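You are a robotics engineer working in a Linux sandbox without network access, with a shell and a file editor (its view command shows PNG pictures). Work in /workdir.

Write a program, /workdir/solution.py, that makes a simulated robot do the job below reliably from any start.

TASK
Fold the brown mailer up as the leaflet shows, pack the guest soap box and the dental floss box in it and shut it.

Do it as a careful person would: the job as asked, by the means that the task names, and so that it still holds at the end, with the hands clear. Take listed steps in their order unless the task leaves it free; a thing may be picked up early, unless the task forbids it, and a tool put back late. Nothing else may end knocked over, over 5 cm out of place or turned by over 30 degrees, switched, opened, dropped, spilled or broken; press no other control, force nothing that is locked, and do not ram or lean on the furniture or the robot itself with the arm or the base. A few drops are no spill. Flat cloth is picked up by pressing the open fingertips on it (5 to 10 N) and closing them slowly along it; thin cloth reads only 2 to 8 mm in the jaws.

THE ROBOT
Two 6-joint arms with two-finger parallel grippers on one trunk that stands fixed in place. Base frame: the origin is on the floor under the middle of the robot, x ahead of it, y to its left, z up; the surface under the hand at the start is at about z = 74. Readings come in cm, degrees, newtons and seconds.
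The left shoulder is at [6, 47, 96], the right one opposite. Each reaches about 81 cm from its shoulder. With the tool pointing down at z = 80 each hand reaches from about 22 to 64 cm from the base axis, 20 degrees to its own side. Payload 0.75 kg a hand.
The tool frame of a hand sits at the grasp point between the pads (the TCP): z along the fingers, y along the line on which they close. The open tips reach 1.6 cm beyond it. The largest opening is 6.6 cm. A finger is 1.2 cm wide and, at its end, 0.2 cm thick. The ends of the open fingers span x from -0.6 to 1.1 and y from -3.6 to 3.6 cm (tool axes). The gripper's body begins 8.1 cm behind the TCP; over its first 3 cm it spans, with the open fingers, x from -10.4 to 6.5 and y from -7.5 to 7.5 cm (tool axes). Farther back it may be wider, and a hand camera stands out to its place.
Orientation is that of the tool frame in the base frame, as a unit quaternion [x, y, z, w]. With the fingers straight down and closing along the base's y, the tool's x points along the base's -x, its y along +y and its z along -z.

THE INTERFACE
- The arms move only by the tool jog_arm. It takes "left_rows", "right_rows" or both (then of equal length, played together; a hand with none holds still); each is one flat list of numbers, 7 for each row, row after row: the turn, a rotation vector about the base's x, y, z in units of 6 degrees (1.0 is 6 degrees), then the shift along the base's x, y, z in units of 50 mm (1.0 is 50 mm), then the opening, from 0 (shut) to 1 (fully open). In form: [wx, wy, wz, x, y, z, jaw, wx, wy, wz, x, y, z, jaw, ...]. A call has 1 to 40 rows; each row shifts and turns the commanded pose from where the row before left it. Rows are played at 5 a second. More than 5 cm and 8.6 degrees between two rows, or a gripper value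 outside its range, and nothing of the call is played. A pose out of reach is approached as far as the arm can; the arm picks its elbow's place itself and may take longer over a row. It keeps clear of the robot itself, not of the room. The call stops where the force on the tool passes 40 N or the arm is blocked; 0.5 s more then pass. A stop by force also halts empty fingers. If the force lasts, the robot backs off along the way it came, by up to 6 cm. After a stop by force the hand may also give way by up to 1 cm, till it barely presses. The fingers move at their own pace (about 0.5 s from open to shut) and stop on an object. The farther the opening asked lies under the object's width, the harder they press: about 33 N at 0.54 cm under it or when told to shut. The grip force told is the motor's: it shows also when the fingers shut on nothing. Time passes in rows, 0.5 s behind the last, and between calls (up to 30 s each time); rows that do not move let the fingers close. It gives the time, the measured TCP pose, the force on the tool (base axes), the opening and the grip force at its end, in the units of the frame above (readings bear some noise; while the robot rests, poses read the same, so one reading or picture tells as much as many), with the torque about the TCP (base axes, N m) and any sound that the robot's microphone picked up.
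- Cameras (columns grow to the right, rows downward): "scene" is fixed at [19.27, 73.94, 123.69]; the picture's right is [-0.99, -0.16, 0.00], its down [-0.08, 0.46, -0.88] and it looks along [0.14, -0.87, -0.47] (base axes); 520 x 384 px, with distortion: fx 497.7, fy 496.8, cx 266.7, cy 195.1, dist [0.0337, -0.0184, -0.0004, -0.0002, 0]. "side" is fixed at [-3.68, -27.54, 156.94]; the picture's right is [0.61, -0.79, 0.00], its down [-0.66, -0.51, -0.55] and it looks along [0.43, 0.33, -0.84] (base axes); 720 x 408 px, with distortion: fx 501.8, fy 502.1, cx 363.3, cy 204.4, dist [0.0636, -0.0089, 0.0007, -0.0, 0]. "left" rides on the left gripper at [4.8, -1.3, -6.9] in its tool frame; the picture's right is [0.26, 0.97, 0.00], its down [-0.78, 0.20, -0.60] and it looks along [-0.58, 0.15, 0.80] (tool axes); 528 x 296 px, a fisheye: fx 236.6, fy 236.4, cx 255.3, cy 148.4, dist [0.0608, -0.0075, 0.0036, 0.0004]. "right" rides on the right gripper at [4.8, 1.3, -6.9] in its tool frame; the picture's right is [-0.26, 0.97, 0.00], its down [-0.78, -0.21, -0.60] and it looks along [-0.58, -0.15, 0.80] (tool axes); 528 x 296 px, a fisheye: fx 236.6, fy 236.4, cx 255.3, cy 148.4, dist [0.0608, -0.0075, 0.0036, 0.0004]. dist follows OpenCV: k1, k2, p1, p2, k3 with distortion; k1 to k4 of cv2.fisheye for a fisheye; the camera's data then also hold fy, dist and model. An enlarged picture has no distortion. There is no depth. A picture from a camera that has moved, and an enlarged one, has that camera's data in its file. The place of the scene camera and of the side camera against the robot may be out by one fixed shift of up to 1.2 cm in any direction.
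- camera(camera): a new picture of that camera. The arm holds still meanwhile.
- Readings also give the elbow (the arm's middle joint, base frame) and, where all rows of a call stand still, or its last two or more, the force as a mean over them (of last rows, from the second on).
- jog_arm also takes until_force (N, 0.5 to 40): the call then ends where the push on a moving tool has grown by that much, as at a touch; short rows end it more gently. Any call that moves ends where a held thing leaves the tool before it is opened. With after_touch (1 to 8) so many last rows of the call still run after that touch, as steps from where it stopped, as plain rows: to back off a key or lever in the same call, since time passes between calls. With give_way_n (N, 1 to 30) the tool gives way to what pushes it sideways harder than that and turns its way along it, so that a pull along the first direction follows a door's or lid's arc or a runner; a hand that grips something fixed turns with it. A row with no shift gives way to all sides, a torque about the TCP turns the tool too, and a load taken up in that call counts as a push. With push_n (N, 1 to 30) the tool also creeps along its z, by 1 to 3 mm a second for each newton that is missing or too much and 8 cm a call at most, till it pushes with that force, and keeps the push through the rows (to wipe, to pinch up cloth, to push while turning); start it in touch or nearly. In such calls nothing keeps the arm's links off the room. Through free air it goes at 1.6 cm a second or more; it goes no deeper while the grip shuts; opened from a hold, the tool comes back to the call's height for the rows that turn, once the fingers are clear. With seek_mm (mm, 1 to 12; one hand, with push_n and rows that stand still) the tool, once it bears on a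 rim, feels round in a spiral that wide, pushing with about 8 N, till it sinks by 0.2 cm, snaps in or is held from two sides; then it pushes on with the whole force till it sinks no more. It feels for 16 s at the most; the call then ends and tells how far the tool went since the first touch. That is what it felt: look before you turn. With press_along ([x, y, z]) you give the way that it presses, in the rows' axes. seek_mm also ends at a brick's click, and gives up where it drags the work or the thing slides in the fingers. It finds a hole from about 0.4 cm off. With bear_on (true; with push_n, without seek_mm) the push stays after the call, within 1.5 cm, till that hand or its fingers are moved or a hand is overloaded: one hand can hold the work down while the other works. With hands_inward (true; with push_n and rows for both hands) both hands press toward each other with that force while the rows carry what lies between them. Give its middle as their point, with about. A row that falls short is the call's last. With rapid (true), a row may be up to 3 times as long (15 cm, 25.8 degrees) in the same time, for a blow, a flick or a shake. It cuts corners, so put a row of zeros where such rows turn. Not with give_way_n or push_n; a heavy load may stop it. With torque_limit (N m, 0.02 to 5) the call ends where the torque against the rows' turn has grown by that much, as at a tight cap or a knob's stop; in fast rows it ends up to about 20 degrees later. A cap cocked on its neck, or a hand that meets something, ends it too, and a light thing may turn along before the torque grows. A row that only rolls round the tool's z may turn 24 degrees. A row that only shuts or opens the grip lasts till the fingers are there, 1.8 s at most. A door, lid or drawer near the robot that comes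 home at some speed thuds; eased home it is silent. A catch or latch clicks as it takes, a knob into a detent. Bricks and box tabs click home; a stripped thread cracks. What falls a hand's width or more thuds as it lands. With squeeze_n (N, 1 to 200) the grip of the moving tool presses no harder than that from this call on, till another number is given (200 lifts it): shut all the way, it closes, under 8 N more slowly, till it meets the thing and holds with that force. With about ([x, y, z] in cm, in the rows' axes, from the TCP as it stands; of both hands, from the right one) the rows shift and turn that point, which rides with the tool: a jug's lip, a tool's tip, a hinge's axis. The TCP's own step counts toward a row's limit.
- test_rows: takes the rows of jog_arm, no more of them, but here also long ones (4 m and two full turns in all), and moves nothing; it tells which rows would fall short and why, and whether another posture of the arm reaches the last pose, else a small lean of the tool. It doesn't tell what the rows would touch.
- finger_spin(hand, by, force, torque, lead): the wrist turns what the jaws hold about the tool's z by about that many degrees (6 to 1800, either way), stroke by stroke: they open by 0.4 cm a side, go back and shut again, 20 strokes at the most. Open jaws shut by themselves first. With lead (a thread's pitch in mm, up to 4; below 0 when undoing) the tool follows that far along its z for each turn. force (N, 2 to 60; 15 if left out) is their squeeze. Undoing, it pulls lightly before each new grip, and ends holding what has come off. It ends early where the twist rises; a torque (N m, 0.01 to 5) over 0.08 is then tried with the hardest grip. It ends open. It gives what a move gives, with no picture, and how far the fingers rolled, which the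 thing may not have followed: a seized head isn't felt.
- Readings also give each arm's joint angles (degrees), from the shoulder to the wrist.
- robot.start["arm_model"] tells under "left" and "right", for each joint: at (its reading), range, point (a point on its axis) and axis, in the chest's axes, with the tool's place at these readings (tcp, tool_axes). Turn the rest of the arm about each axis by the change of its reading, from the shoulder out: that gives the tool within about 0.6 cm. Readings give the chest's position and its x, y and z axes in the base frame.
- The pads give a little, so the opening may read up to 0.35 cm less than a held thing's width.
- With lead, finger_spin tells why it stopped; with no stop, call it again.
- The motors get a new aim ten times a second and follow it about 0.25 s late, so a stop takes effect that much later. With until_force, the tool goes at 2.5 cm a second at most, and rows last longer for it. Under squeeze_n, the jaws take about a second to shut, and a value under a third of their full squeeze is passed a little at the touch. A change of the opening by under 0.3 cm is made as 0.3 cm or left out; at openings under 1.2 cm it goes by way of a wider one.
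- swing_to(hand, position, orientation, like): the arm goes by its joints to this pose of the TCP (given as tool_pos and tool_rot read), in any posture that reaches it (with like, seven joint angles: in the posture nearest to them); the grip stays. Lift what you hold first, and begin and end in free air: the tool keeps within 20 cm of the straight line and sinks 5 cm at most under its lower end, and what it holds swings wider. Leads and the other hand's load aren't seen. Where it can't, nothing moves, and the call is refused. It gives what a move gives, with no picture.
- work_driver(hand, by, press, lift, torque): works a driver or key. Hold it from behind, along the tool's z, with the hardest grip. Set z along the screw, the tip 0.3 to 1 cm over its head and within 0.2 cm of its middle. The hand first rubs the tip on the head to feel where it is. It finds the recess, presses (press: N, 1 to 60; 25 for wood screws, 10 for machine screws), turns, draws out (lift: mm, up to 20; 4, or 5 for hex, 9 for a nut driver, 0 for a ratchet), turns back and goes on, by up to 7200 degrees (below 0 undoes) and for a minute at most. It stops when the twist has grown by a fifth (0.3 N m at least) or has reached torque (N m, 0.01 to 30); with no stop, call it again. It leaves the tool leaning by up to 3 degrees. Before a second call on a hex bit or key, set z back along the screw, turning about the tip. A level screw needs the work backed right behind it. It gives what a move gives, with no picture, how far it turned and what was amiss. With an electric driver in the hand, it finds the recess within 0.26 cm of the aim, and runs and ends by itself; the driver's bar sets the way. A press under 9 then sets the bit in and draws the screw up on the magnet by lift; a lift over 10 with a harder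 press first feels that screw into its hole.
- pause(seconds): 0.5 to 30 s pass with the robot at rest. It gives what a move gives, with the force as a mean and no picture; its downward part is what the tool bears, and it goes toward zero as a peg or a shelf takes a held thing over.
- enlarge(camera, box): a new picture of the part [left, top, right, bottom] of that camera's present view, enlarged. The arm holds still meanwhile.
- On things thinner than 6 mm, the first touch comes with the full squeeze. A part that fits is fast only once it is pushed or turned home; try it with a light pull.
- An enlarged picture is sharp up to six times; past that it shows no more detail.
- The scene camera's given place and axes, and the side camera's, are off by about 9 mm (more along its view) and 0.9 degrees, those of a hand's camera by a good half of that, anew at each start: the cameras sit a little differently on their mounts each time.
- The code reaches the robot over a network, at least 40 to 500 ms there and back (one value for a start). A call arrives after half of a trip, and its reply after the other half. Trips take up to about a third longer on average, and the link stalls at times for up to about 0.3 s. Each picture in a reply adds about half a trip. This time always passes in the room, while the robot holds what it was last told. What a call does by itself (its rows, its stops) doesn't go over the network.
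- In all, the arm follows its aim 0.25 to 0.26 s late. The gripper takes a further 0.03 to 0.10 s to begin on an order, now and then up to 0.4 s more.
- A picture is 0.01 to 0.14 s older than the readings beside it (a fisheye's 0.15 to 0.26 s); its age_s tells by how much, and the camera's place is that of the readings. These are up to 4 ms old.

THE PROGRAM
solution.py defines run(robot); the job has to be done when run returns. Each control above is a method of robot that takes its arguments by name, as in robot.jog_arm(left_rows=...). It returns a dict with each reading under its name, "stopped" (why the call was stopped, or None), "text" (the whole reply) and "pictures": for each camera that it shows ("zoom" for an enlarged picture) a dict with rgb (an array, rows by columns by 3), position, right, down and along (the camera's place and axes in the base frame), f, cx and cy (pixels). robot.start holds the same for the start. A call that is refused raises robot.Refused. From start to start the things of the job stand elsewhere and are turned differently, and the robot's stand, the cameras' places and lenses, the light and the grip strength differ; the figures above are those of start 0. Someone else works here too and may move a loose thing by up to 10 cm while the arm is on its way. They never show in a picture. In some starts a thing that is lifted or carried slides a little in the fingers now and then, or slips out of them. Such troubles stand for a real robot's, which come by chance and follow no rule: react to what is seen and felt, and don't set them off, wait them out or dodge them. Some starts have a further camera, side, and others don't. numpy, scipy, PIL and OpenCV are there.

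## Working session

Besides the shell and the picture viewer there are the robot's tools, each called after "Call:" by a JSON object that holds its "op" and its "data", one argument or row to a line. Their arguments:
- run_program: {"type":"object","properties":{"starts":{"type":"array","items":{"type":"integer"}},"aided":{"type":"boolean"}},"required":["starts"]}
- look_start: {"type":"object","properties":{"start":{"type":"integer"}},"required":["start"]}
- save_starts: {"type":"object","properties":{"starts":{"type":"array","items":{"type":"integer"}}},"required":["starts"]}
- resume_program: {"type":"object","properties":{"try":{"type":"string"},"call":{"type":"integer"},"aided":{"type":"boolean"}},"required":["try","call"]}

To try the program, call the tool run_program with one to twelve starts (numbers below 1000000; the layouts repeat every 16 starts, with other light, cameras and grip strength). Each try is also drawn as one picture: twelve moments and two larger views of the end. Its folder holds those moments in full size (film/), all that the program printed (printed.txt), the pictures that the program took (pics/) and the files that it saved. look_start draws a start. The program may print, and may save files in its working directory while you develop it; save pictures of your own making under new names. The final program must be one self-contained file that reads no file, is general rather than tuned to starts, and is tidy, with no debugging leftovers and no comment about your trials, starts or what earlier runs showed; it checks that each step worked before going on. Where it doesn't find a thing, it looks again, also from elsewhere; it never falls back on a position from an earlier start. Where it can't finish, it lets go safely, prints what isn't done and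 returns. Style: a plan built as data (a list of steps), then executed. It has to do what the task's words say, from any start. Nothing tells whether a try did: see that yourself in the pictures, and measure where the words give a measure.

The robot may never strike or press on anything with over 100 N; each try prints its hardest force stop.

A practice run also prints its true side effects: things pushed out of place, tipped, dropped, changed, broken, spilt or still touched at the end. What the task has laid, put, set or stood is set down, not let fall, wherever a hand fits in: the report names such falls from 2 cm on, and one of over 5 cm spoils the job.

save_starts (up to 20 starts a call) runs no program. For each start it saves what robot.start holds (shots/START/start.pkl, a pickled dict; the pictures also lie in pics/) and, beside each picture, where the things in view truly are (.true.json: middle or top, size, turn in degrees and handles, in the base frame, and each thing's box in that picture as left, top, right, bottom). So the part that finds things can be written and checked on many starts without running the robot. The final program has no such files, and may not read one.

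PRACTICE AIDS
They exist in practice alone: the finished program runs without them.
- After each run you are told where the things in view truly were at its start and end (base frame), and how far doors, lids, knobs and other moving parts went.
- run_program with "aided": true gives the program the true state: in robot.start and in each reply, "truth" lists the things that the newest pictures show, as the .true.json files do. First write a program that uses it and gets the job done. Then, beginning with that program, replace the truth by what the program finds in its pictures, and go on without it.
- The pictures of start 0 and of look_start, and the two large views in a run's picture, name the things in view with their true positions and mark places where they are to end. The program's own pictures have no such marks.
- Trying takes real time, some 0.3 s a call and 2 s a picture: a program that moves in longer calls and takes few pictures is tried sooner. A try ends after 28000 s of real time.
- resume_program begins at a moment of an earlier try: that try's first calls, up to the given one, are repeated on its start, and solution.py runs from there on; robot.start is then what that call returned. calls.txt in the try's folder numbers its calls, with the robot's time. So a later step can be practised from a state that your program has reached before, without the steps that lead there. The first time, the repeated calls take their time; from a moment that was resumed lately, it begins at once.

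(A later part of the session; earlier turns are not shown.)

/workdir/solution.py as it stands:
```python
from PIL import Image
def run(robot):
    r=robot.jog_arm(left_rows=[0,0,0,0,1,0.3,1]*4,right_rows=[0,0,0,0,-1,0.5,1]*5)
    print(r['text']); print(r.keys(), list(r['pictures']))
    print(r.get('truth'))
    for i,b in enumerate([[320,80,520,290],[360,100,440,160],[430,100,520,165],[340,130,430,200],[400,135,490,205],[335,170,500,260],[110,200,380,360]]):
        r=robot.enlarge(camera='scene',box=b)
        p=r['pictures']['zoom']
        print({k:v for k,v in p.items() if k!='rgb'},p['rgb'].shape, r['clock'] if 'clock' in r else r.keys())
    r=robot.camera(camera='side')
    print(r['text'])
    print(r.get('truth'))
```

Call:
{"op": "run_program", "data": {
  "starts": [12],
  "aided": true
}}

```text
start 12: the program crashed; ended at 0 s after 1 calls; force stops 0; side effects: none; picture: runs/002_start12/film.png
truly, at the start (base frame, cm): brown mailer middle [34.1, -6.1, 74.1], turned -87.0 degrees; guest soap box middle [43.4, 26.5, 74.9], turned -142.0 degrees; brown mailer inside top [34.5, -6.0, 74.3], turned -87.0 degrees; dental floss box middle [46.2, -27.0, 74.8], turned 13.0 degrees; brown mailer right outer wall middle [34.7, -17.8, 74.1], turned to -0.0 degrees (shut 90.0, open 0.0); brown mailer right back ear middle [42.6, -16.3, 74.1], turned to 0.0 degrees (shut 90.0, open 0.0); brown mailer right wall top middle [34.9, -21.0, 74.1], turned to -0.0 degrees (shut 90.0, open 0.0); brown mailer right inner wall middle [35.1, -24.2, 74.1], turned to -0.0 degrees (shut 90.0, open 0.0); brown mailer right front ear middle [26.8, -17.2, 74.1], turned to -0.0 degrees (shut 90.0, open 0.0); brown mailer back wall middle [42.1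, -5.6, 74.1], turned to -0.0 degrees (shut 90.0, open 0.0); brown mailer right lid wing middle [50.6, -14.9, 74.1], turned to 0.0 degrees (shut 90.0, open 0.0); brown mailer left wall top middle [33.2, 8.9, 74.1], turned to -0.0 degrees (shut 90.0, open 0.0); brown mailer left outer wall middle [33.4, 5.7, 74.1], turned to -0.0 degrees (shut 90.0, open 0.0); brown mailer left inner wall middle [33.0, 12.0, 74.1], turned to -0.0 degrees (shut 90.0, open 0.0); brown mailer left back ear middle [41.4, 5.1, 74.1], turned to 0.0 degrees (shut 90.0, open 0.0); brown mailer front wall middle [26.1, -6.5, 74.1], turned to 0.0 degrees (shut 90.0, open 0.0)
truly, at the end (base frame, cm): brown mailer middle [34.1, -6.1, 74.1], turned -87.0 degrees; guest soap box middle [43.4, 26.5, 74.9], turned -142.0 degrees; brown mailer inside top [34.5, -6.0, 74.3], turned -87.0 degrees; dental floss box middle [46.2, -27.0, 74.8], turned 13.0 degrees; brown mailer right outer wall middle [34.7, -17.8, 74.1], turned to -0.0 degrees (shut 90.0, open 0.0); brown mailer right back ear middle [42.6, -16.3, 74.1], turned to 0.0 degrees (shut 90.0, open 0.0); brown mailer right wall top middle [34.9, -21.0, 74.1], turned to -0.0 degrees (shut 90.0, open 0.0); brown mailer right inner wall middle [35.1, -24.2, 74.1], turned to -0.0 degrees (shut 90.0, open 0.0); brown mailer right front ear middle [26.8, -17.2, 74.1], turned to -0.0 degrees (shut 90.0, open 0.0); brown mailer back wall middle [42.1, -5.6, 74.1], turned to -0.0 degrees (shut 90.0, open 0.0); brown mailer right lid wing middle [50.6, -14.9, 74.1], turned to 0.0 degrees (shut 90.0, open 0.0); brown mailer left wall top middle [33.2, 8.9, 74.1], turned to -0.0 degrees (shut 90.0, open 0.0); brown mailer left outer wall middle [33.4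, 5.7, 74.1], turned to -0.0 degrees (shut 90.0, open 0.0); brown mailer left inner wall middle [33.0, 12.0, 74.1], turned to -0.0 degrees (shut 90.0, open 0.0); brown mailer left back ear middle [41.4, 5.1, 74.1], turned to 0.0 degrees (shut 90.0, open 0.0); brown mailer front wall middle [26.1, -6.5, 74.1], turned to 0.0 degrees (shut 90.0, open 0.0)
truly, parts that move: brown mailer right outer wall turns from 90 (shut) to 0 (open) degrees: -0 at the start, -0 to -0 on the way, -0 at the end; brown mailer right back ear turns from 90 (shut) to 0 (open) degrees: 0 at the start, 0 to 0 on the way, 0 at the end; brown mailer right wall top turns from 90 (shut) to 0 (open) degrees: -0 at the start, -0 to -0 on the way, -0 at the end; brown mailer right inner wall turns from 90 (shut) to 0 (open) degrees: -0 at the start, -0 to -0 on the way, -0 at the end; brown mailer right front ear turns from 90 (shut) to 0 (open) degrees: -0 at the start, -0 to -0 on the way, -0 at the end; brown mailer back wall turns from 90 (shut) to 0 (open) degrees: -0 at the start, -0 to -0 on the way, -0 at the end; brown mailer right lid wing turns from 90 (shut) to 0 (open) degrees: 0 at the start, 0 to 0 on the way, 0 at the end; brown mailer left wall top turns from 90 (shut) to 0 (open) degrees: -0 at the start, -0 to -0 on the way, -0 at the end
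Traceback (most recent call last):
  File "solution.py", line 3, in run
    r=robot.jog_arm(left_rows=[0,0,0,0,1,0.3,1]*4,right_rows=[0,0,0,0,-1,0.5,1]*5)
Refused: give rows for one hand, or as many for the one as for the other
```

```bash
cd /workdir; sed -i 's/0.3,1\]\*4/0.3,1]*5/' solution.py; sed -i "/r.get('truth')/d" solution.py; cat >> solution.py <<'E'
    import json
    json.dump(r.get('truth'),open('truth.json','w'))
E
```

```text
(no output)
```

Call:
{"op": "run_program", "data": {
  "starts": [12],
  "aided": true
}}

```text
start 12: the program crashed; ended at 0 s after 1 calls; force stops 0; side effects: none; picture: runs/003_start12/film.png
truly, at the start (base frame, cm): brown mailer middle [34.1, -6.1, 74.1], turned -87.0 degrees; guest soap box middle [43.4, 26.5, 74.9], turned -142.0 degrees; brown mailer inside top [34.5, -6.0, 74.3], turned -87.0 degrees; dental floss box middle [46.2, -27.0, 74.8], turned 13.0 degrees; brown mailer right outer wall middle [34.7, -17.8, 74.1], turned to -0.0 degrees (shut 90.0, open 0.0); brown mailer right back ear middle [42.6, -16.3, 74.1], turned to 0.0 degrees (shut 90.0, open 0.0); brown mailer right wall top middle [34.9, -21.0, 74.1], turned to -0.0 degrees (shut 90.0, open 0.0); brown mailer right inner wall middle [35.1, -24.2, 74.1], turned to -0.0 degrees (shut 90.0, open 0.0); brown mailer right front ear middle [26.8, -17.2, 74.1], turned to -0.0 degrees (shut 90.0, open 0.0); brown mailer back wall middle [42.1, -5.6, 74.1], turned to -0.0 degrees (shut 90.0, open 0.0); brown mailer right lid wing middle [50.6, -14.9, 74.1], turned to 0.0 degrees (shut 90.0, open 0.0); brown mailer left wall top middle [33.2, 8.9, 74.1], turned to -0.0 degrees (shut 90.0, open 0.0); brown mailer left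 outer wall middle [33.4, 5.7, 74.1], turned to -0.0 degrees (shut 90.0, open 0.0); brown mailer left inner wall middle [33.0, 12.0, 74.1], turned to -0.0 degrees (shut 90.0, open 0.0); brown mailer left back ear middle [41.4, 5.1, 74.1], turned to 0.0 degrees (shut 90.0, open 0.0); brown mailer front wall middle [26.1, -6.5, 74.1], turned to 0.0 degrees (shut 90.0, open 0.0)
truly, at the end (base frame, cm): brown mailer middle [34.1, -6.1, 74.1], turned -87.0 degrees; guest soap box middle [43.4, 26.5, 74.9], turned -142.0 degrees; brown mailer inside top [34.5, -6.0, 74.3], turned -87.0 degrees; dental floss box middle [46.2, -27.0, 74.8], turned 13.0 degrees; brown mailer right outer wall middle [34.7, -17.8, 74.1], turned to -0.0 degrees (shut 90.0, open 0.0); brown mailer right back ear middle [42.6, -16.3, 74.1], turned to 0.0 degrees (shut 90.0, open 0.0); brown mailer right wall top middle [34.9, -21.0, 74.1], turned to -0.0 degrees (shut 90.0, open 0.0); brown mailer right inner wall middle [35.1, -24.2, 74.1], turned to -0.0 degrees (shut 90.0, open 0.0); brown mailer right front ear middle [26.8, -17.2, 74.1], turned to -0.0 degrees (shut 90.0, open 0.0); brown mailer back wall middle [42.1, -5.6, 74.1], turned to -0.0 degrees (shut 90.0, open 0.0); brown mailer right lid wing middle [50.6, -14.9, 74.1], turned to 0.0 degrees (shut 90.0, open 0.0); brown mailer left wall top middle [33.2, 8.9, 74.1], turned to -0.0 degrees (shut 90.0, open 0.0); brown mailer left outer wall middle [33.4, 5.7, 74.1], turned to -0.0 degrees (shut 90.0, open 0.0); brown mailer left inner wall middle [33.0, 12.0, 74.1], turned to -0.0 degrees (shut 90.0, open 0.0); brown mailer left back ear middle [41.4, 5.1, 74.1], turned to 0.0 degrees (shut 90.0, open 0.0); brown mailer front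 wall middle [26.1, -6.5, 74.1], turned to 0.0 degrees (shut 90.0, open 0.0)
truly, parts that move: brown mailer right outer wall turns from 90 (shut) to 0 (open) degrees: -0 at the start, -0 to -0 on the way, -0 at the end; brown mailer right back ear turns from 90 (shut) to 0 (open) degrees: 0 at the start, 0 to 0 on the way, 0 at the end; brown mailer right wall top turns from 90 (shut) to 0 (open) degrees: -0 at the start, -0 to -0 on the way, -0 at the end; brown mailer right inner wall turns from 90 (shut) to 0 (open) degrees: -0 at the start, -0 to -0 on the way, -0 at the end; brown mailer right front ear turns from 90 (shut) to 0 (open) degrees: -0 at the start, -0 to -0 on the way, -0 at the end; brown mailer back wall turns from 90 (shut) to 0 (open) degrees: -0 at the start, -0 to -0 on the way, -0 at the end; brown mailer right lid wing turns from 90 (shut) to 0 (open) degrees: 0 at the start, 0 to 0 on the way, 0 at the end; brown mailer left wall top turns from 90 (shut) to 0 (open) degrees: -0 at the start, -0 to -0 on the way, -0 at the end
Traceback (most recent call last):
  File "solution.py", line 3, in run
    r=robot.jog_arm(left_rows=[0,0,0,0,1,0.3,1]*5,right_rows=[0,0,0,0,-1,0.5,1]*5)
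Refused: row 1 steps farther than a row can; nothing moved
```

```bash
cd /workdir; sed -i 's/0,1,0.3,1/0,0.8,0.3,1/; s/0,-1,0.5,1/0,-0.8,0.5,1/' solution.py
```

```text
(no output)
```

Call:
{"op": "run_program", "data": {
  "starts": [12],
  "aided": true
}}

```text
start 12: the program ran to its end; ended at 4 s after 9 calls; force stops 0; side effects: none; picture: runs/004_start12/film.png
truly, at the start (base frame, cm): brown mailer middle [34.1, -6.1, 74.1], turned -87.0 degrees; guest soap box middle [43.4, 26.5, 74.9], turned -142.0 degrees; brown mailer inside top [34.5, -6.0, 74.3], turned -87.0 degrees; dental floss box middle [46.2, -27.0, 74.8], turned 13.0 degrees; brown mailer right outer wall middle [34.7, -17.8, 74.1], turned to -0.0 degrees (shut 90.0, open 0.0); brown mailer right back ear middle [42.6, -16.3, 74.1], turned to 0.0 degrees (shut 90.0, open 0.0); brown mailer right wall top middle [34.9, -21.0, 74.1], turned to -0.0 degrees (shut 90.0, open 0.0); brown mailer right inner wall middle [35.1, -24.2, 74.1], turned to -0.0 degrees (shut 90.0, open 0.0); brown mailer right front ear middle [26.8, -17.2, 74.1], turned to -0.0 degrees (shut 90.0, open 0.0); brown mailer back wall middle [42.1, -5.6, 74.1], turned to -0.0 degrees (shut 90.0, open 0.0); brown mailer right lid wing middle [50.6, -14.9, 74.1], turned to 0.0 degrees (shut 90.0, open 0.0); brown mailer left wall top middle [33.2, 8.9, 74.1], turned to -0.0 degrees (shut 90.0, open 0.0); brown mailer left outer wall middle [33.4, 5.7, 74.1], turned to -0.0 degrees (shut 90.0, open 0.0); brown mailer left inner wall middle [33.0, 12.0, 74.1], turned to -0.0 degrees (shut 90.0, open 0.0); brown mailer left back ear middle [41.4, 5.1, 74.1], turned to 0.0 degrees (shut 90.0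, open 0.0); brown mailer front wall middle [26.1, -6.5, 74.1], turned to 0.0 degrees (shut 90.0, open 0.0)
truly, at the end (base frame, cm): brown mailer middle [34.1, -6.1, 74.1], turned -87.0 degrees; guest soap box middle [43.4, 26.5, 74.9], turned -142.0 degrees; brown mailer inside top [34.5, -6.0, 74.3], turned -87.0 degrees; dental floss box middle [46.2, -27.0, 74.8], turned 13.0 degrees; brown mailer right inner wall middle [35.1, -24.2, 74.1], turned to -0.0 degrees (shut 90.0, open 0.0); brown mailer left inner wall middle [33.0, 12.0, 74.1], turned to -0.0 degrees (shut 90.0, open 0.0); brown mailer right wall top middle [34.9, -21.0, 74.1], turned to -0.0 degrees (shut 90.0, open 0.0); brown mailer left wall top middle [33.2, 8.9, 74.1], turned to -0.0 degrees (shut 90.0, open 0.0); brown mailer right outer wall middle [34.7, -17.8, 74.1], turned to -0.0 degrees (shut 90.0, open 0.0); brown mailer left outer wall middle [33.4, 5.7, 74.1], turned to -0.0 degrees (shut 90.0, open 0.0); brown mailer right back ear middle [42.6, -16.3, 74.1], turned to 0.0 degrees (shut 90.0, open 0.0); brown mailer left back ear middle [41.4, 5.1, 74.1], turned to 0.0 degrees (shut 90.0, open 0.0); brown mailer right front ear middle [26.8, -17.2, 74.1], turned to -0.0 degrees (shut 90.0, open 0.0); brown mailer left front ear middle [25.6, 4.2, 74.1], turned to -0.0 degrees (shut 90.0, open 0.0); brown mailer right lid wing middle [50.6, -14.9, 74.1], turned to 0.0 degrees (shut 90.0, open 0.0); brown mailer left lid wing middle [49.5, 4.6, 74.1], turned to 0.0 degrees (shut 90.0, open 0.0)
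truly, parts that move: brown mailer right outer wall turns from 90 (shut) to 0 (open) degrees: -0 at the start, -0 to -0 on the way, -0 at the end; brown mailer right back ear turns from 90 (shut) to 0 (open) degrees: 0 at the start, 0 to 0 on the way, 0 at the end; brown mailer right wall top turns from 90 (shut) to 0 (open) degrees: -0 at the start, -0 to -0 on the way, -0 at the end; brown mailer right inner wall turns from 90 (shut) to 0 (open) degrees: -0 at the start, -0 to -0 on the way, -0 at the end; brown mailer right front ear turns from 90 (shut) to 0 (open) degrees: -0 at the start, -0 to -0 on the way, -0 at the end; brown mailer back wall turns from 90 (shut) to 0 (open) degrees: -0 at the start, -0 to -0 on the way, -0 at the end; brown mailer right lid wing turns from 90 (shut) to 0 (open) degrees: 0 at the start, 0 to 0 on the way, 0 at the end; brown mailer left wall top turns from 90 (shut) to 0 (open) degrees: -0 at the start, -0 to -0 on the way, -0 at the end
', 'chest axes', 'truth', 'pictures']) []
{'position': array([ 12.43, -76.61, 106.42]), 'right': array([ 0.9075, -0.42  ,  0.    ]), 'down': array([-0.0967, -0.2089, -0.9732]), 'along': array([ 0.4088,  0.8831, -0.2302]), 'f': 953.3, 'cx': 32.8, 'cy': 211.0, 'age_s': 0.052} (385, 520, 3) dict_keys(['stopped', 'text', '1.83 times; it has an f, cx and cy of its own', 'truth', 'pictures'])
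{'position': array([ 12.43, -76.61, 106.42]), 'right': array([ 0.9075, -0.42  ,  0.    ]), 'down': array([-0.0967, -0.2089, -0.9732]), 'along': array([ 0.4088,  0.8831, -0.2302]), 'f': 3336.3, 'cx': -593.1, 'cy': 609.8, 'age_s': 0.031} (385, 520, 3) dict_keys(['stopped', 'text', '6.42 times; it has an f, cx and cy of its own', 'truth', 'pictures'])
{'position': array([ 12.43, -76.61, 106.42]), 'right': array([ 0.9075, -0.42  ,  0.    ]), 'down': array([-0.0967, -0.2089, -0.9732]), 'along': array([ 0.4088,  0.8831, -0.2302]), 'f': 3038.7, 'cx': -950.9, 'cy': 557.2, 'age_s': 0.023} (385, 520, 3) dict_keys(['stopped', 'text', '5.85 times; it has an f, cx and cy of its own', 'truth', 'pictures'])
{'position': array([ 12.43, -76.61, 106.42]), 'right': array([ 0.9075, -0.42  ,  0.    ]), 'down': array([-0.0967, -0.2089, -0.9732]), 'along': array([ 0.4088,  0.8831, -0.2302]), 'f': 2859.8, 'cx': -389.4, 'cy': 358.0, 'age_s': 0.026} (385, 520, 3) dict_keys(['stopped', 'text', '5.50 times; it has an f, cx and cy of its own', 'truth', 'pictures'])
{'position': array([ 12.43, -76.61, 106.42]), 'right': array([ 0.9075, -0.42  ,  0.    ]), 'down': array([-0.0967, -0.2089, -0.9732]), 'along': array([ 0.4088,  0.8831, -0.2302]), 'f': 2863.0, 'cx': -718.0, 'cy': 330.4, 'age_s': 0.051} (385, 520, 3) dict_keys(['stopped', 'text', '5.51 times; it has an f, cx and cy of its own', 'truth', 'pictures'])
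{'position': array([ 12.43, -76.61, 106.42]), 'right': array([ 0.9075, -0.42  ,  0.    ]), 'down': array([-0.0967, -0.2089, -0.9732]), 'along': array([ 0.4088,  0.8831, -0.2302]), 'f': 1651.0, 'cx': -216.8, 'cy': 129.2, 'age_s': 0.043} (385, 520, 3) dict_keys(['stopped', 'text', '3.18 times; it has an f, cx and cy of its own', 'truth', 'pictures'])
{'position': array([ 12.43, -76.61, 106.42]), 'right': array([ 0.9075, -0.42  ,  0.    ]), 'down': array([-0.0967, -0.2089, -0.9732]), 'along': array([ 0.4088,  0.8831, -0.2302]), 'f': 1003.6, 'cx': 301.5, 'cy': 28.7, 'age_s': 0.046} (385, 520, 3) dict_keys(['stopped', 'text', '1.93 times; it has an f, cx and cy of its own', 'truth', 'pictures'])
taken
```

```bash
cd /workdir; ls -R runs/004_start12; head -c 2500 runs/004_start12/printed.txt; cat runs/004_start12/calls.txt | cut -c1-200; python3 - <<'E'
from PIL import Image
import glob
fs=sorted(glob.glob('/workdir/runs/004_start12/pics/*zoom*.png'))
W=Image.new('RGB',(520*3,385*2))
for j,f in enumerate(fs[:6]): W.paste(Image.open(f),((j%3)*520,(j//3)*385))
W.save('/workdir/view/a.png')
E
```

```text
runs/004_start12:
calls.txt
film
film.png
pics
printed.txt
solution.py
truth.json

runs/004_start12/film:
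00_0s.png
01_0s.png
02_0s.png
03_0s.png
04_0s.png
05_0s.png
06_4s.png
07_4s.png
08_4s.png
09_4s.png
10_4s.png
11_4s.png

runs/004_start12/pics:
000_left.json
000_left.png
000_right.json
000_right.png
000_scene.json
000_scene.png
000_side.json
000_side.png
002_zoom.json
002_zoom.png
003_zoom.json
003_zoom.png
004_zoom.json
004_zoom.png
005_zoom.json
005_zoom.png
006_zoom.json
006_zoom.png
007_zoom.json
007_zoom.png
008_zoom.json
008_zoom.png
009_side.json
009_side.png
clock: 1.6
left_tool_pos: [34.57, 28.13, 109.01]
left_tool_rot: [0.001, 1.0, 0.004, -0.007]
left_wrist_force: [6.4, -4.4, 3.6]
left_wrist_torque: [-0.16, -0.11, 0.03]
left_grip_width: 6.61
left_gripper_force: 0.1
left_joint angles: [33.4, -2.3, 0.0, 87.1, 0.0, 96.3, 33.3]
left_elbow: [9.9, 44.4, 126.19]
right_tool_pos: [38.33, -36.34, 109.87]
right_tool_rot: [0.0, 1.0, -0.006, -0.014]
right_wrist_force: [-0.2, 0.0, -4.6]
right_wrist_torque: [0.0, -0.22, -0.01]
right_grip_width: 6.61
right_gripper_force: 0.0
right_joint angles: [18.3, -2.0, 0.0, 85.1, -0.1, 98.8, 18.2]
right_elbow: [10.6, -45.51, 126.19]
left joints allow a turn about the tool's z of: [200.0, -140.0]
right joints allow a turn about the tool's z of: [150.0, -190.0]
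chest position: [-0.01, -0.01, 95.99]
chest axes: [[1.0, 0.0, 0.0], [0.0, 1.0, 0.0], [0.0, 0.0, 1.0]]
dict_keys(['stopped', 'text', 'clock', 'left_tool_pos', 'left_tool_rot', 'left_wrist_force', 'left_wrist_torque', 'left_grip_width', 'left_gripper_force', 'left_joint angles', 'left_elbow', 'right_tool_pos', 'right_tool_rot', 'right_wrist_force', 'right_wrist_torque', 'right_grip_width', 'right_gripper_force', 'right_joint angles', 'right_elbow', "left joints allow a turn about the tool's z of", "right joints allow a turn about the tool's z of", 'chest position', 'chest axes', 'truth', 'pictures']) []
{'position': array([ 12.43, -76.61, 106.42]), 'right': array([ 0.9075, -0.42  ,  0.    ]), 'down': array([-0.0967, -0.2089, -0.9732]), 'along': array([ 0.4088,  0.8831, -0.2302]), 'f': 953.3, 'cx': 32.8, 'cy': 211.0, 'age_s': 0.052} (385, 520, 3) dict_keys(['stopped', 'text', '1.83 times; it has an f, cx and cy of its own', 'truth', 'pictures'])
{'position': array([ 12.43, -76.61, 106.42]), 'right': array([ 0.9075, -0.42  ,  0.    ]), 'down': array([-0.0967, -0.2089, -0.9732]), 'along': array([ 0.4088,  0.8831, -0.2302]), 'f': 3336.3, 'cx': -593.1, 'cy': 609.8, 'age_s': 0.031} (385, 520, 3) dict_keys(['stopped', 'text', '6.42 times; it has an f, cx and cy of its own', 'truth', 'pictures'])
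{'position': array([ 12.43, -76.61, 106.42]), 'right': array([ 0.9075, -0.42  ,  0.    ]), 'down': array([-0.0967, -0.2089, -0.9732]), 'along': array([ 0.4088,  0.8831, -0.2302]), 'f': 3038.7, 'cx': -950.9, 'cy': 557.2, 'age_s': 0.023} (385, 520, 3) dict_keys(['stopped', 'text', '5.85 times; it has an f, cx and cy of its own', 'truth', 'pictures'])
{'position': array([ 12.43, -76.61, 106.42]), 'right': array([ 0.9075, -0.42  ,  0.    ]), 'down': ar1 1.6 s jog_arm
2 1.8 s enlarge
3 2.1 s enlarge
4 2.3 s enlarge
5 2.6 s enlarge
6 2.9 s enlarge
7 3.1 s enlarge
8 3.4 s enlarge
9 3.6 s camera
```

View /workdir/view/a.png

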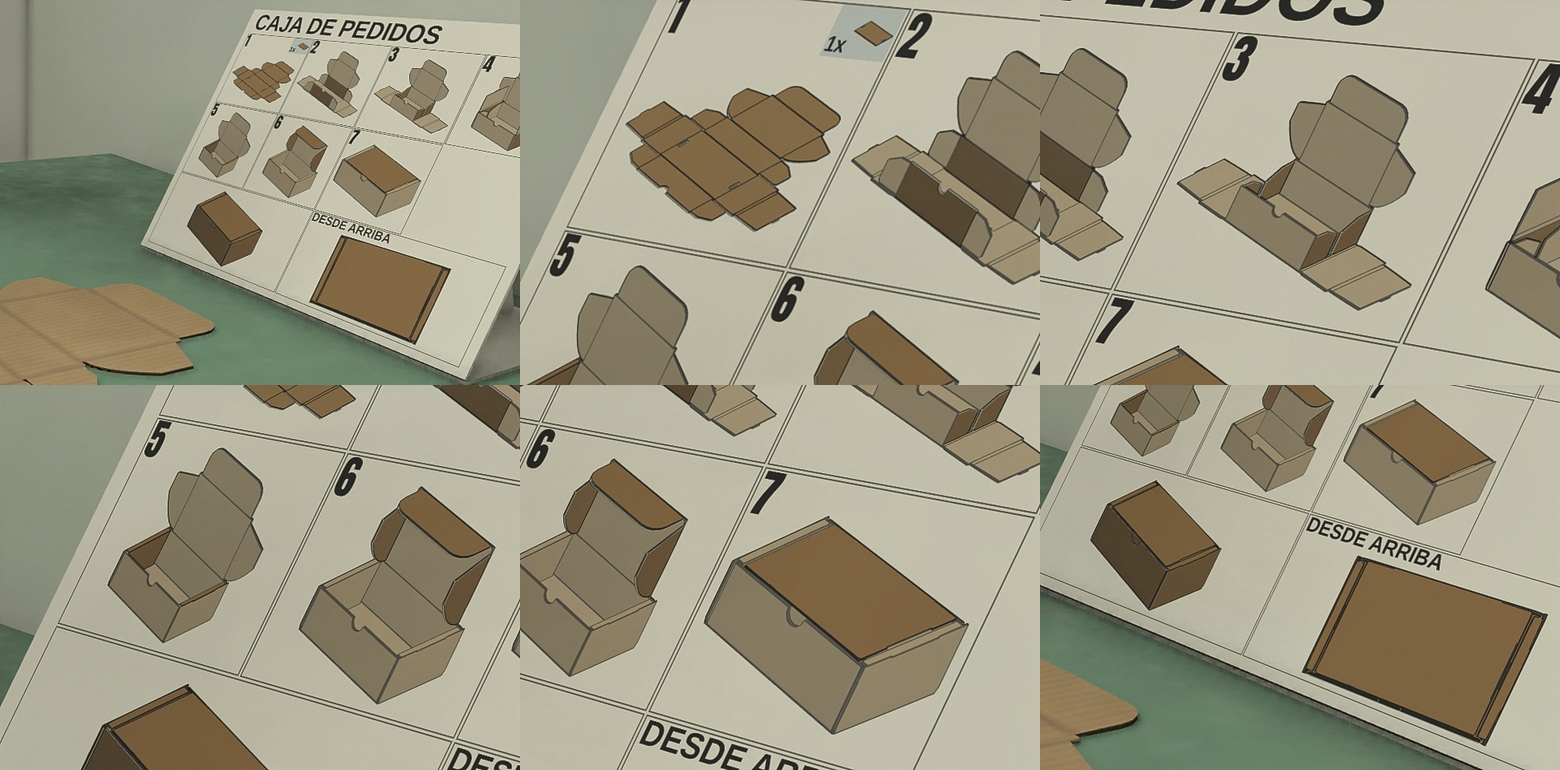

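```bash
cd /workdir; python3 -c "import mujoco; print(mujoco.__version__)"; cat > tools/cam.py <<'E'
import numpy as np, cv2
def project(p,P):
    P=np.asarray(P,float); d=P-np.asarray(p['position'])
    x=d@np.asarray(p['right']); y=d@np.asarray(p['down']); z=d@np.asarray(p['along'])
    m=p.get('model')
    if m=='fisheye':
        r=np.hypot(x,y)+1e-12; th=np.arctan2(r,z); k=p['dist']; t2=th*th
        td=th*(1+t2*(k[0]+t2*(k[1]+t2*(k[2]+t2*k[3])))); a=x/r*td; b=y/r*td
    else:
        z=np.maximum(z,1e-3); a=x/z; b=y/z
        if m=='radial':
            k1,k2,p1,p2,k3=p['dist']; r2=np.minimum(a*a+b*b,1.5); g=1+r2*(k1+r2*(k2+r2*k3))
            a,b=a*g+2*p1*a*b+p2*(r2+2*a*a), b*g+p1*(r2+2*b*b)+2*p2*a*b
    return np.stack([p['f']*a+p['cx'],p.get('fy',p['f'])*b+p['cy']],-1)
def ortho(p,x0,x1,y0,y1,s,z=74.2):
    xs=np.arange(x1,x0,-1/s); ys=np.arange(y1,y0,-1/s)
    X,Y=np.meshgrid(xs,ys,indexing='ij')
    uv=project(p,np.stack([X,Y,np.full_like(X,z)],-1)).astype(np.float32)
    return cv2.remap(p['rgb'],uv[...,0],uv[...,1],cv2.INTER_LINEAR)
E
python3 - <<'E'
import sys; sys.path.insert(0,'/workdir/tools')
from cam import *
import pickle
from PIL import Image
W=Image.new('RGB',(390*4,270*4))
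for s in range(16):
    st=pickle.load(open(f'/workdir/shots/{s}/start.pkl','rb'))
    p=st['pictures']['side']; print(s,p['position'],p['along'],p['f'],'|',st['pictures']['scene']['f'],st['pictures']['left']['f'],st['pictures']['left']['rgb'].shape)
    im=ortho(p,5,95,-65,65,3)
    cv2.line(im,(0,(95-20)*3),(390,(95-20)*3),(255,0,0));cv2.line(im,(195,0),(195,270),(255,0,0)); cv2.line(im,(0,(95-60)*3),(390,(95-60)*3),(255,0,0))
    cv2.putText(im,str(s),(5,20),0,0.7,(255,255,0),2)
    W.paste(Image.fromarray(im),((s%4)*390,(s//4)*270))
W.save('/workdir/view/a.png')
E
```

```text
3.10.0
0 [ -3.68 -27.54 156.94] [ 0.4327  0.3329 -0.8378] 501.8 | 497.7 236.6 (296, 528, 3)
1 [ 64.06 -49.87 147.87] [-0.3804  0.5749 -0.7244] 415.5 | 519.8 236.6 (296, 528, 3)
2 [ 12.84  63.8  135.7 ] [ 0.2549 -0.7588 -0.5994] 435.5 | 519.8 236.6 (296, 528, 3)
3 [ 39.73  93.5  176.16] [ 0.0161 -0.6847 -0.7286] 538.9 | 509.5 236.6 (296, 528, 3)
4 [ 17.76 -32.84 169.98] [ 0.2142  0.3264 -0.9207] 441.7 | 502.1 236.6 (296, 528, 3)
5 [ -6.77 -62.27 177.61] [ 0.3533  0.5238 -0.7751] 538.9 | 496.8 236.6 (296, 528, 3)
6 [ -34.72 -162.88  209.26] [ 0.3358  0.7435 -0.5783] 538.9 | 497.2 236.6 (296, 528, 3)
7 [-29.14 -62.57 172.3 ] [ 0.537   0.4734 -0.6983] 538.9 | 519.8 236.6 (296, 528, 3)
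8 [ 58.57 -49.1  142.54] [-0.323   0.6444 -0.6931] 457.4 | 502.8 236.6 (296, 528, 3)
9 [  9.24 -94.39 159.09] [ 0.3099  0.7308 -0.6082] 538.9 | 510.9 236.6 (296, 528, 3)
10 [ 67.86 -69.36 135.39] [-0.427   0.6877 -0.5871] 486.9 | 505.0 236.6 (296, 528, 3)
11 [ 13.34 -72.83 150.27] [ 0.2174  0.6203 -0.7536] 423.7 | 513.1 236.6 (296, 528, 3)
12 [ 21.09  58.45 148.03] [ 0.1728 -0.6496 -0.7404] 481.5 | 519.8 236.6 (296, 528, 3)
13 [ 23.65 -67.73 136.28] [ 0.1799  0.7569 -0.6283] 509.2 | 450.3 236.6 (296, 528, 3)
14 [ 72.88  34.   161.38] [-0.4223 -0.374  -0.8257] 438.0 | 519.8 236.6 (296, 528, 3)
15 [ 22.85  54.7  137.9 ] [ 0.2942 -0.7174 -0.6315] 441.3 | 519.8 236.6 (296, 528, 3)
```

View /workdir/view/a.png

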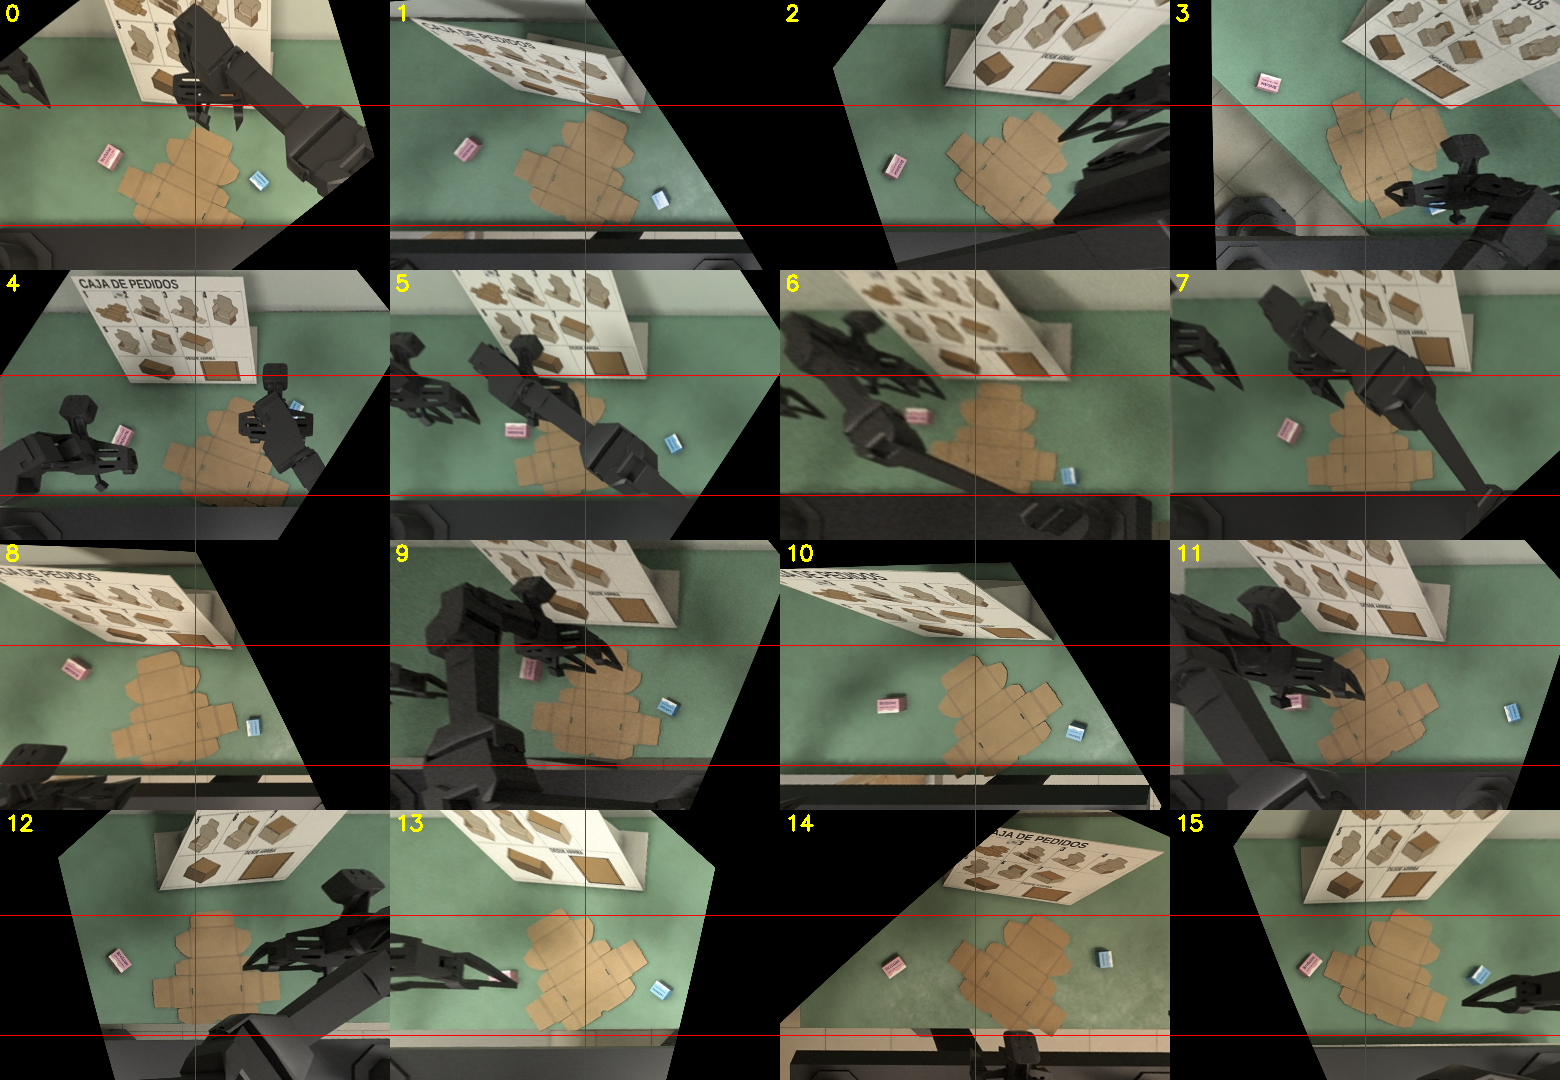

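```bash
cd /workdir; mkdir -p exp; cat > exp/base0.py <<'E'
import numpy as np, cv2, json, pickle
from scipy.spatial.transform import Rotation as Rot
np.set_printoptions(precision=2,suppress=True,linewidth=200)
def unit(v):
    v=np.asarray(v,float); return v/np.linalg.norm(v)
def project(p,P):
    P=np.asarray(P,float); d=P-np.asarray(p['position'])
    x=d@np.asarray(p['right']); y=d@np.asarray(p['down']); z=d@np.asarray(p['along'])
    m=p.get('model')
    if m=='fisheye':
        r=np.hypot(x,y)+1e-12; th=np.arctan2(r,z); k=p['dist']; t2=th*th
        td=th*(1+t2*(k[0]+t2*(k[1]+t2*(k[2]+t2*k[3])))); a=x/r*td; b=y/r*td
    else:
        z=np.maximum(z,1e-3); a=x/z; b=y/z
        if m=='radial':
            k1,k2,p1,p2,k3=p['dist']; r2=np.minimum(a*a+b*b,1.5); g=1+r2*(k1+r2*(k2+r2*k3))
            a,b=a*g+2*p1*a*b+p2*(r2+2*a*a), b*g+p1*(r2+2*b*b)+2*p2*a*b
    return np.stack([p['f']*a+p['cx'],p.get('fy',p['f'])*b+p['cy']],-1)
def frame(z,y):
    z=unit(z); y=np.asarray(y,float); y=unit(y-z*(y@z)); return np.stack([np.cross(y,z),y,z],1)
class Bot:
    def __init__(s,robot):
        s.robot=robot; s.r=dict(robot.start); s.log=[]
        if 'left_tool_pos' not in s.r: s.r=robot.pause(seconds=0.5)
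        s.cmd={}; s.jaw={}
        for h in('left','right'):
            s.sync(h); s.jaw[h]=min(1,max(0,s.r[h+'_grip_width']/6.6))
            if s.jaw[h]<0.06: s.jaw[h]=0
        s.cams={k:{a:b for a,b in v.items()} for k,v in robot.start.get('pictures',{}).items() if k in('scene','side')}
        s.th={}; s.note(robot.start)
    def note(s,r):
        t=r.get('truth') or []
        if isinstance(t,dict): t=t['things']
        for x in t: s.th[x['name'].replace('brown mailer ','')]=x
        return t
    def pose(s,h): return np.array(s.r[h+'_tool_pos']),Rot.from_quat(s.r[h+'_tool_rot']).as_matrix()
    def sync(s,h): s.cmd[h]=s.pose(h)
    def rows(s,h,way,step,turn):
        p,R=s.cmd[h]; out=[]; j=s.jaw[h]
        for w in way:
            q=p if w[0] is None else np.asarray(w[0],float); Q=R if len(w)<2 or w[1] is None else w[1]
            j1=j if len(w)<3 or w[2] is None else w[2]
            rv=np.degrees(Rot.from_matrix(Q@R.T).as_rotvec())
            n=max(1,int(np.ceil(max(np.linalg.norm(q-p)/step,np.linalg.norm(rv)/turn)-1e-6)))
            if len(w)>3: n=max(n,w[3])
            for i in range(n): out.append([*(rv/n/6),*((q-p)/n/5),j+(j1-j)*(i+1)/n])
            p,R,j=q,Q,j1
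        s.cmd[h]=(p,R); s.jaw[h]=j
        return out
    def go(s,left=None,right=None,step=3,turn=8,**kw):
        rows={h:s.rows(h,w,step,turn) for h,w in(('left',left),('right',right)) if w}
        n=max(map(len,rows.values()))
        for h in rows: rows[h]+=[[0]*6+[s.jaw[h]]]*(n-len(rows[h]))
        for i in range(0,n,40):
            s.r=s.robot.jog_arm(**{h+'_rows':[float(min(1,max(0,x)) if k==6 else x) for r in v[i:i+40] for k,x in enumerate(r)] for h,v in rows.items()},**kw)
            if s.r['stopped']:
                print('  STOP',s.r['stopped'])
                for h in rows: s.sync(h)
                break
        for l in s.r['text'].split('\n'):
            if not l.startswith(('left_','right_','left j','right j','chest','clock')): print('  TXT',l)
        return s.r
    def show(s,h,tag=''):
        p,R=s.pose(h); c,C=s.cmd[h]
        print(tag,h[0],'t=%.1f'%s.r['clock'],'p',p,'e',p-c,'r',np.degrees(Rot.from_matrix(R@C.T).as_rotvec()).round(1),'F',s.r[h+'_wrist_force'],'w',s.r[h+'_grip_width'],'q',s.r[h+'_joint angles'])
    def cam(s,c):
        r=s.robot.camera(camera=c); s.note(r); p=r['pictures'][c]
        if c in('scene','side'): s.cams[c]=p
        return p
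    def zoom(s,c,P,half):
        if c not in s.cams: s.cam(c)
        p=s.cams[c]; H,W=p['rgb'].shape[:2]; u,v=project(p,P); k=half*p['f']/np.linalg.norm(np.asarray(P)-p['position'])
        a=min(k*W/H,W/2); k=a*H/W; u=np.clip(u,a,W-a); v=np.clip(v,k,H-k)
        r=s.robot.enlarge(camera=c,box=[int(u-a),int(v-k),int(u+a),int(v+k)]); s.last=s.note(r)
        return r['pictures']['zoom']
    def angles(s,tag=''):
        m=s.th.get('brown mailer',{})
        print(tag,'M',m.get('centre'),m.get('yaw'),m.get('tilt'),{''.join(w[0] for w in k.split()):v['now'] for k,v in s.th.items() if 'now' in v and abs(v['now'])>0.5})
E
cat > exp/e1.py <<'E'
def run(robot):
    b=Bot(robot)
    D=frame([0,0,-1],[0,1,0])
    b.go(left=[([30,40,100],D)],right=[([35,-35,95],D)])
    b.show('left');b.show('right')
    for x,y in[(27,-15),(27,3),(35,-22),(35,10),(41,-15),(41,3),(54,-13),(54,3),(28,-6)]:
        b.zoom('side',[x,y,74],7.5)
    # gripper pictures
    cp=b.cams['scene']['position']; P=np.array([32,-35,98.]); d=P-cp; az=np.arctan2(d[1],d[0])
    for a,j in[(0,0),(90,0),(90,1)]:
        t=az+np.radians(a)
        b.go(right=[(P,frame([0,0,-1],[np.cos(t),np.sin(t),0]),j),(None,None,j,3)]); b.show('right')
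        b.zoom('scene',b.pose('right')[0]+[0,0,9],13)
        b.zoom('scene',b.pose('right')[0]+[0,0,2],4.5)
        b.cam('right')
    R=frame([0,0.5,-1],[0,1,0]); P=np.array([35,-12,80.])
    b.go(right=[(P,R,0)]); b.show('right')
    for ax in range(3):
        for k in [1,1,1,1,-1,-1,-1,-1,-1,-1]:
            P=P+np.eye(3)[ax]*0.15*k
            b.go(right=[(P,)]); b.show('right')
    print('.'*1500)
E
cat exp/base0.py exp/e1.py > solution.py
```

```text
(no output)
```

Call:
{"op": "run_program", "data": {
  "starts": [12],
  "aided": true
}}

```text
start 12: the program ran to its end; ended at 45 s after 53 calls; force stops 0; side effects: none; picture: runs/005_start12/film.png
truly, at the start (base frame, cm): brown mailer middle [34.1, -6.1, 74.1], turned -87.0 degrees; guest soap box middle [43.4, 26.5, 74.9], turned -142.0 degrees; brown mailer inside top [34.5, -6.0, 74.3], turned -87.0 degrees; dental floss box middle [46.2, -27.0, 74.8], turned 13.0 degrees; brown mailer right outer wall middle [34.7, -17.8, 74.1], turned to -0.0 degrees (shut 90.0, open 0.0); brown mailer right back ear middle [42.6, -16.3, 74.1], turned to 0.0 degrees (shut 90.0, open 0.0); brown mailer right wall top middle [34.9, -21.0, 74.1], turned to -0.0 degrees (shut 90.0, open 0.0); brown mailer right inner wall middle [35.1, -24.2, 74.1], turned to -0.0 degrees (shut 90.0, open 0.0); brown mailer right front ear middle [26.8, -17.2, 74.1], turned to -0.0 degrees (shut 90.0, open 0.0); brown mailer back wall middle [42.1, -5.6, 74.1], turned to -0.0 degrees (shut 90.0, open 0.0); brown mailer right lid wing middle [50.6, -14.9, 74.1], turned to 0.0 degrees (shut 90.0, open 0.0); brown mailer left wall top middle [33.2, 8.9, 74.1], turned to -0.0 degrees (shut 90.0, open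 0.0); brown mailer left outer wall middle [33.4, 5.7, 74.1], turned to -0.0 degrees (shut 90.0, open 0.0); brown mailer left inner wall middle [33.0, 12.0, 74.1], turned to -0.0 degrees (shut 90.0, open 0.0); brown mailer left back ear middle [41.4, 5.1, 74.1], turned to 0.0 degrees (shut 90.0, open 0.0); brown mailer front wall middle [26.1, -6.5, 74.1], turned to 0.0 degrees (shut 90.0, open 0.0)
truly, at the end (base frame, cm): brown mailer middle [34.1, -6.1, 74.1], turned -87.0 degrees; guest soap box middle [43.4, 26.5, 74.9], turned -142.0 degrees; brown mailer inside top [34.5, -6.0, 74.3], turned -87.0 degrees; dental floss box middle [46.2, -27.0, 74.8], turned 13.0 degrees; brown mailer right outer wall middle [34.7, -17.8, 74.1], turned to -0.0 degrees (shut 90.0, open 0.0); brown mailer right wall top middle [34.9, -21.0, 74.1], turned to -0.0 degrees (shut 90.0, open 0.0); brown mailer right back ear middle [42.6, -16.3, 74.1], turned to 0.0 degrees (shut 90.0, open 0.0); brown mailer right front ear middle [26.8, -17.2, 74.1], turned to -0.0 degrees (shut 90.0, open 0.0); brown mailer back wall middle [42.1, -5.6, 74.1], turned to -0.0 degrees (shut 90.0, open 0.0); brown mailer front wall middle [26.1, -6.5, 74.1], turned to 0.0 degrees (shut 90.0, open 0.0); brown mailer right inner wall middle [35.1, -24.2, 74.1], turned to -0.0 degrees (shut 90.0, open 0.0); brown mailer right lid wing middle [50.6, -14.9, 74.1], turned to 0.0 degrees (shut 90.0, open 0.0); brown mailer lid middle [50.0, -5.2, 74.1], turned to -0.0 degrees (shut 90.0, open 0.0); brown mailer left outer wall middle [33.4, 5.7, 74.1], turned to -0.0 degrees (shut 90.0, open 0.0); brown mailer left back ear middle [41.4, 5.1, 74.1], turned to 0.0 degrees (shut 90.0, open 0.0); brown mailer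 left front ear middle [25.6, 4.2, 74.1], turned to -0.0 degrees (shut 90.0, open 0.0)
truly, parts that move: brown mailer right outer wall turns from 90 (shut) to 0 (open) degrees: -0 at the start, -0 to -0 on the way, -0 at the end; brown mailer right back ear turns from 90 (shut) to 0 (open) degrees: 0 at the start, 0 to 0 on the way, 0 at the end; brown mailer right wall top turns from 90 (shut) to 0 (open) degrees: -0 at the start, -0 to -0 on the way, -0 at the end; brown mailer right inner wall turns from 90 (shut) to 0 (open) degrees: -0 at the start, -0 to -0 on the way, -0 at the end; brown mailer right front ear turns from 90 (shut) to 0 (open) degrees: -0 at the start, -0 to -0 on the way, -0 at the end; brown mailer back wall turns from 90 (shut) to 0 (open) degrees: -0 at the start, -0 to -0 on the way, -0 at the end; brown mailer right lid wing turns from 90 (shut) to 0 (open) degrees: 0 at the start, 0 to 0 on the way, 0 at the end; brown mailer left wall top turns from 90 (shut) to 0 (open) degrees: -0 at the start, -0 to -0 on the way, -0 at the end
34.4  -12.45  80.06] e [-0.3  -0.15 -0.54] r [-0.4  0.3 -0.2] F [5.4, 5.3, -6.6] w 0.0 q [42.1, 25.8, 0.0, 112.5, 41.0, 30.0, 8.5]
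 r t=40.6 p [ 34.43 -12.47  80.06] e [-0.27 -0.17 -0.39] r [-0.4  0.3 -0.3] F [4.3, 5.1, -4.6] w 0.0 q [42.1, 25.8, 0.0, 112.5, 41.0, 30.0, 8.4]
 r t=41.4 p [ 34.45 -12.45  80.08] e [-0.25 -0.15 -0.22] r [-0.3  0.3 -0.3] F [4.9, 4.5, -3.2] w 0.0 q [42.0, 25.8, 0.0, 112.5, 41.4, 30.0, 8.1]
 r t=42.4 p [ 34.44 -12.46  80.06] e [-0.26 -0.16 -0.09] r [-0.2  0.2 -0.2] F [5.0, 4.2, -0.3] w 0.0 q [42.0, 25.9, 0.0, 112.6, 41.7, 29.9, 7.7]
 r t=43.2 p [ 34.49 -12.45  80.05] e [-0.21 -0.15  0.05] r [-0.1  0.1 -0.3] F [2.7, 1.7, -0.1] w 0.0 q [42.0, 25.9, 0.0, 112.7, 41.9, 29.7, 7.5]
 r t=44.1 p [ 34.51 -12.43  80.06] e [-0.19 -0.13  0.21] r [-0.1 -0.  -0.4] F [1.6, 0.5, 1.4] w 0.0 q [42.0, 25.9, 0.0, 112.7, 42.0, 29.7, 7.4]
 r t=45.0 p [ 34.59 -12.36  80.11] e [-0.11 -0.06  0.41] r [ 0.3 -0.3 -0.3] F [0.6, 1.4, 2.0] w 0.0 q [42.0, 25.9, 0.0, 112.7, 42.4, 29.4, 6.9]
............................................................................................................................................................................................................................................................................................................................................................................................................................................................................................................................................................................................................................................................................................................................................................................................................................................................................................................................................................................................................................................................................................................................................................................................................................................................................................................................................................................................................................................................................................................................................................
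```

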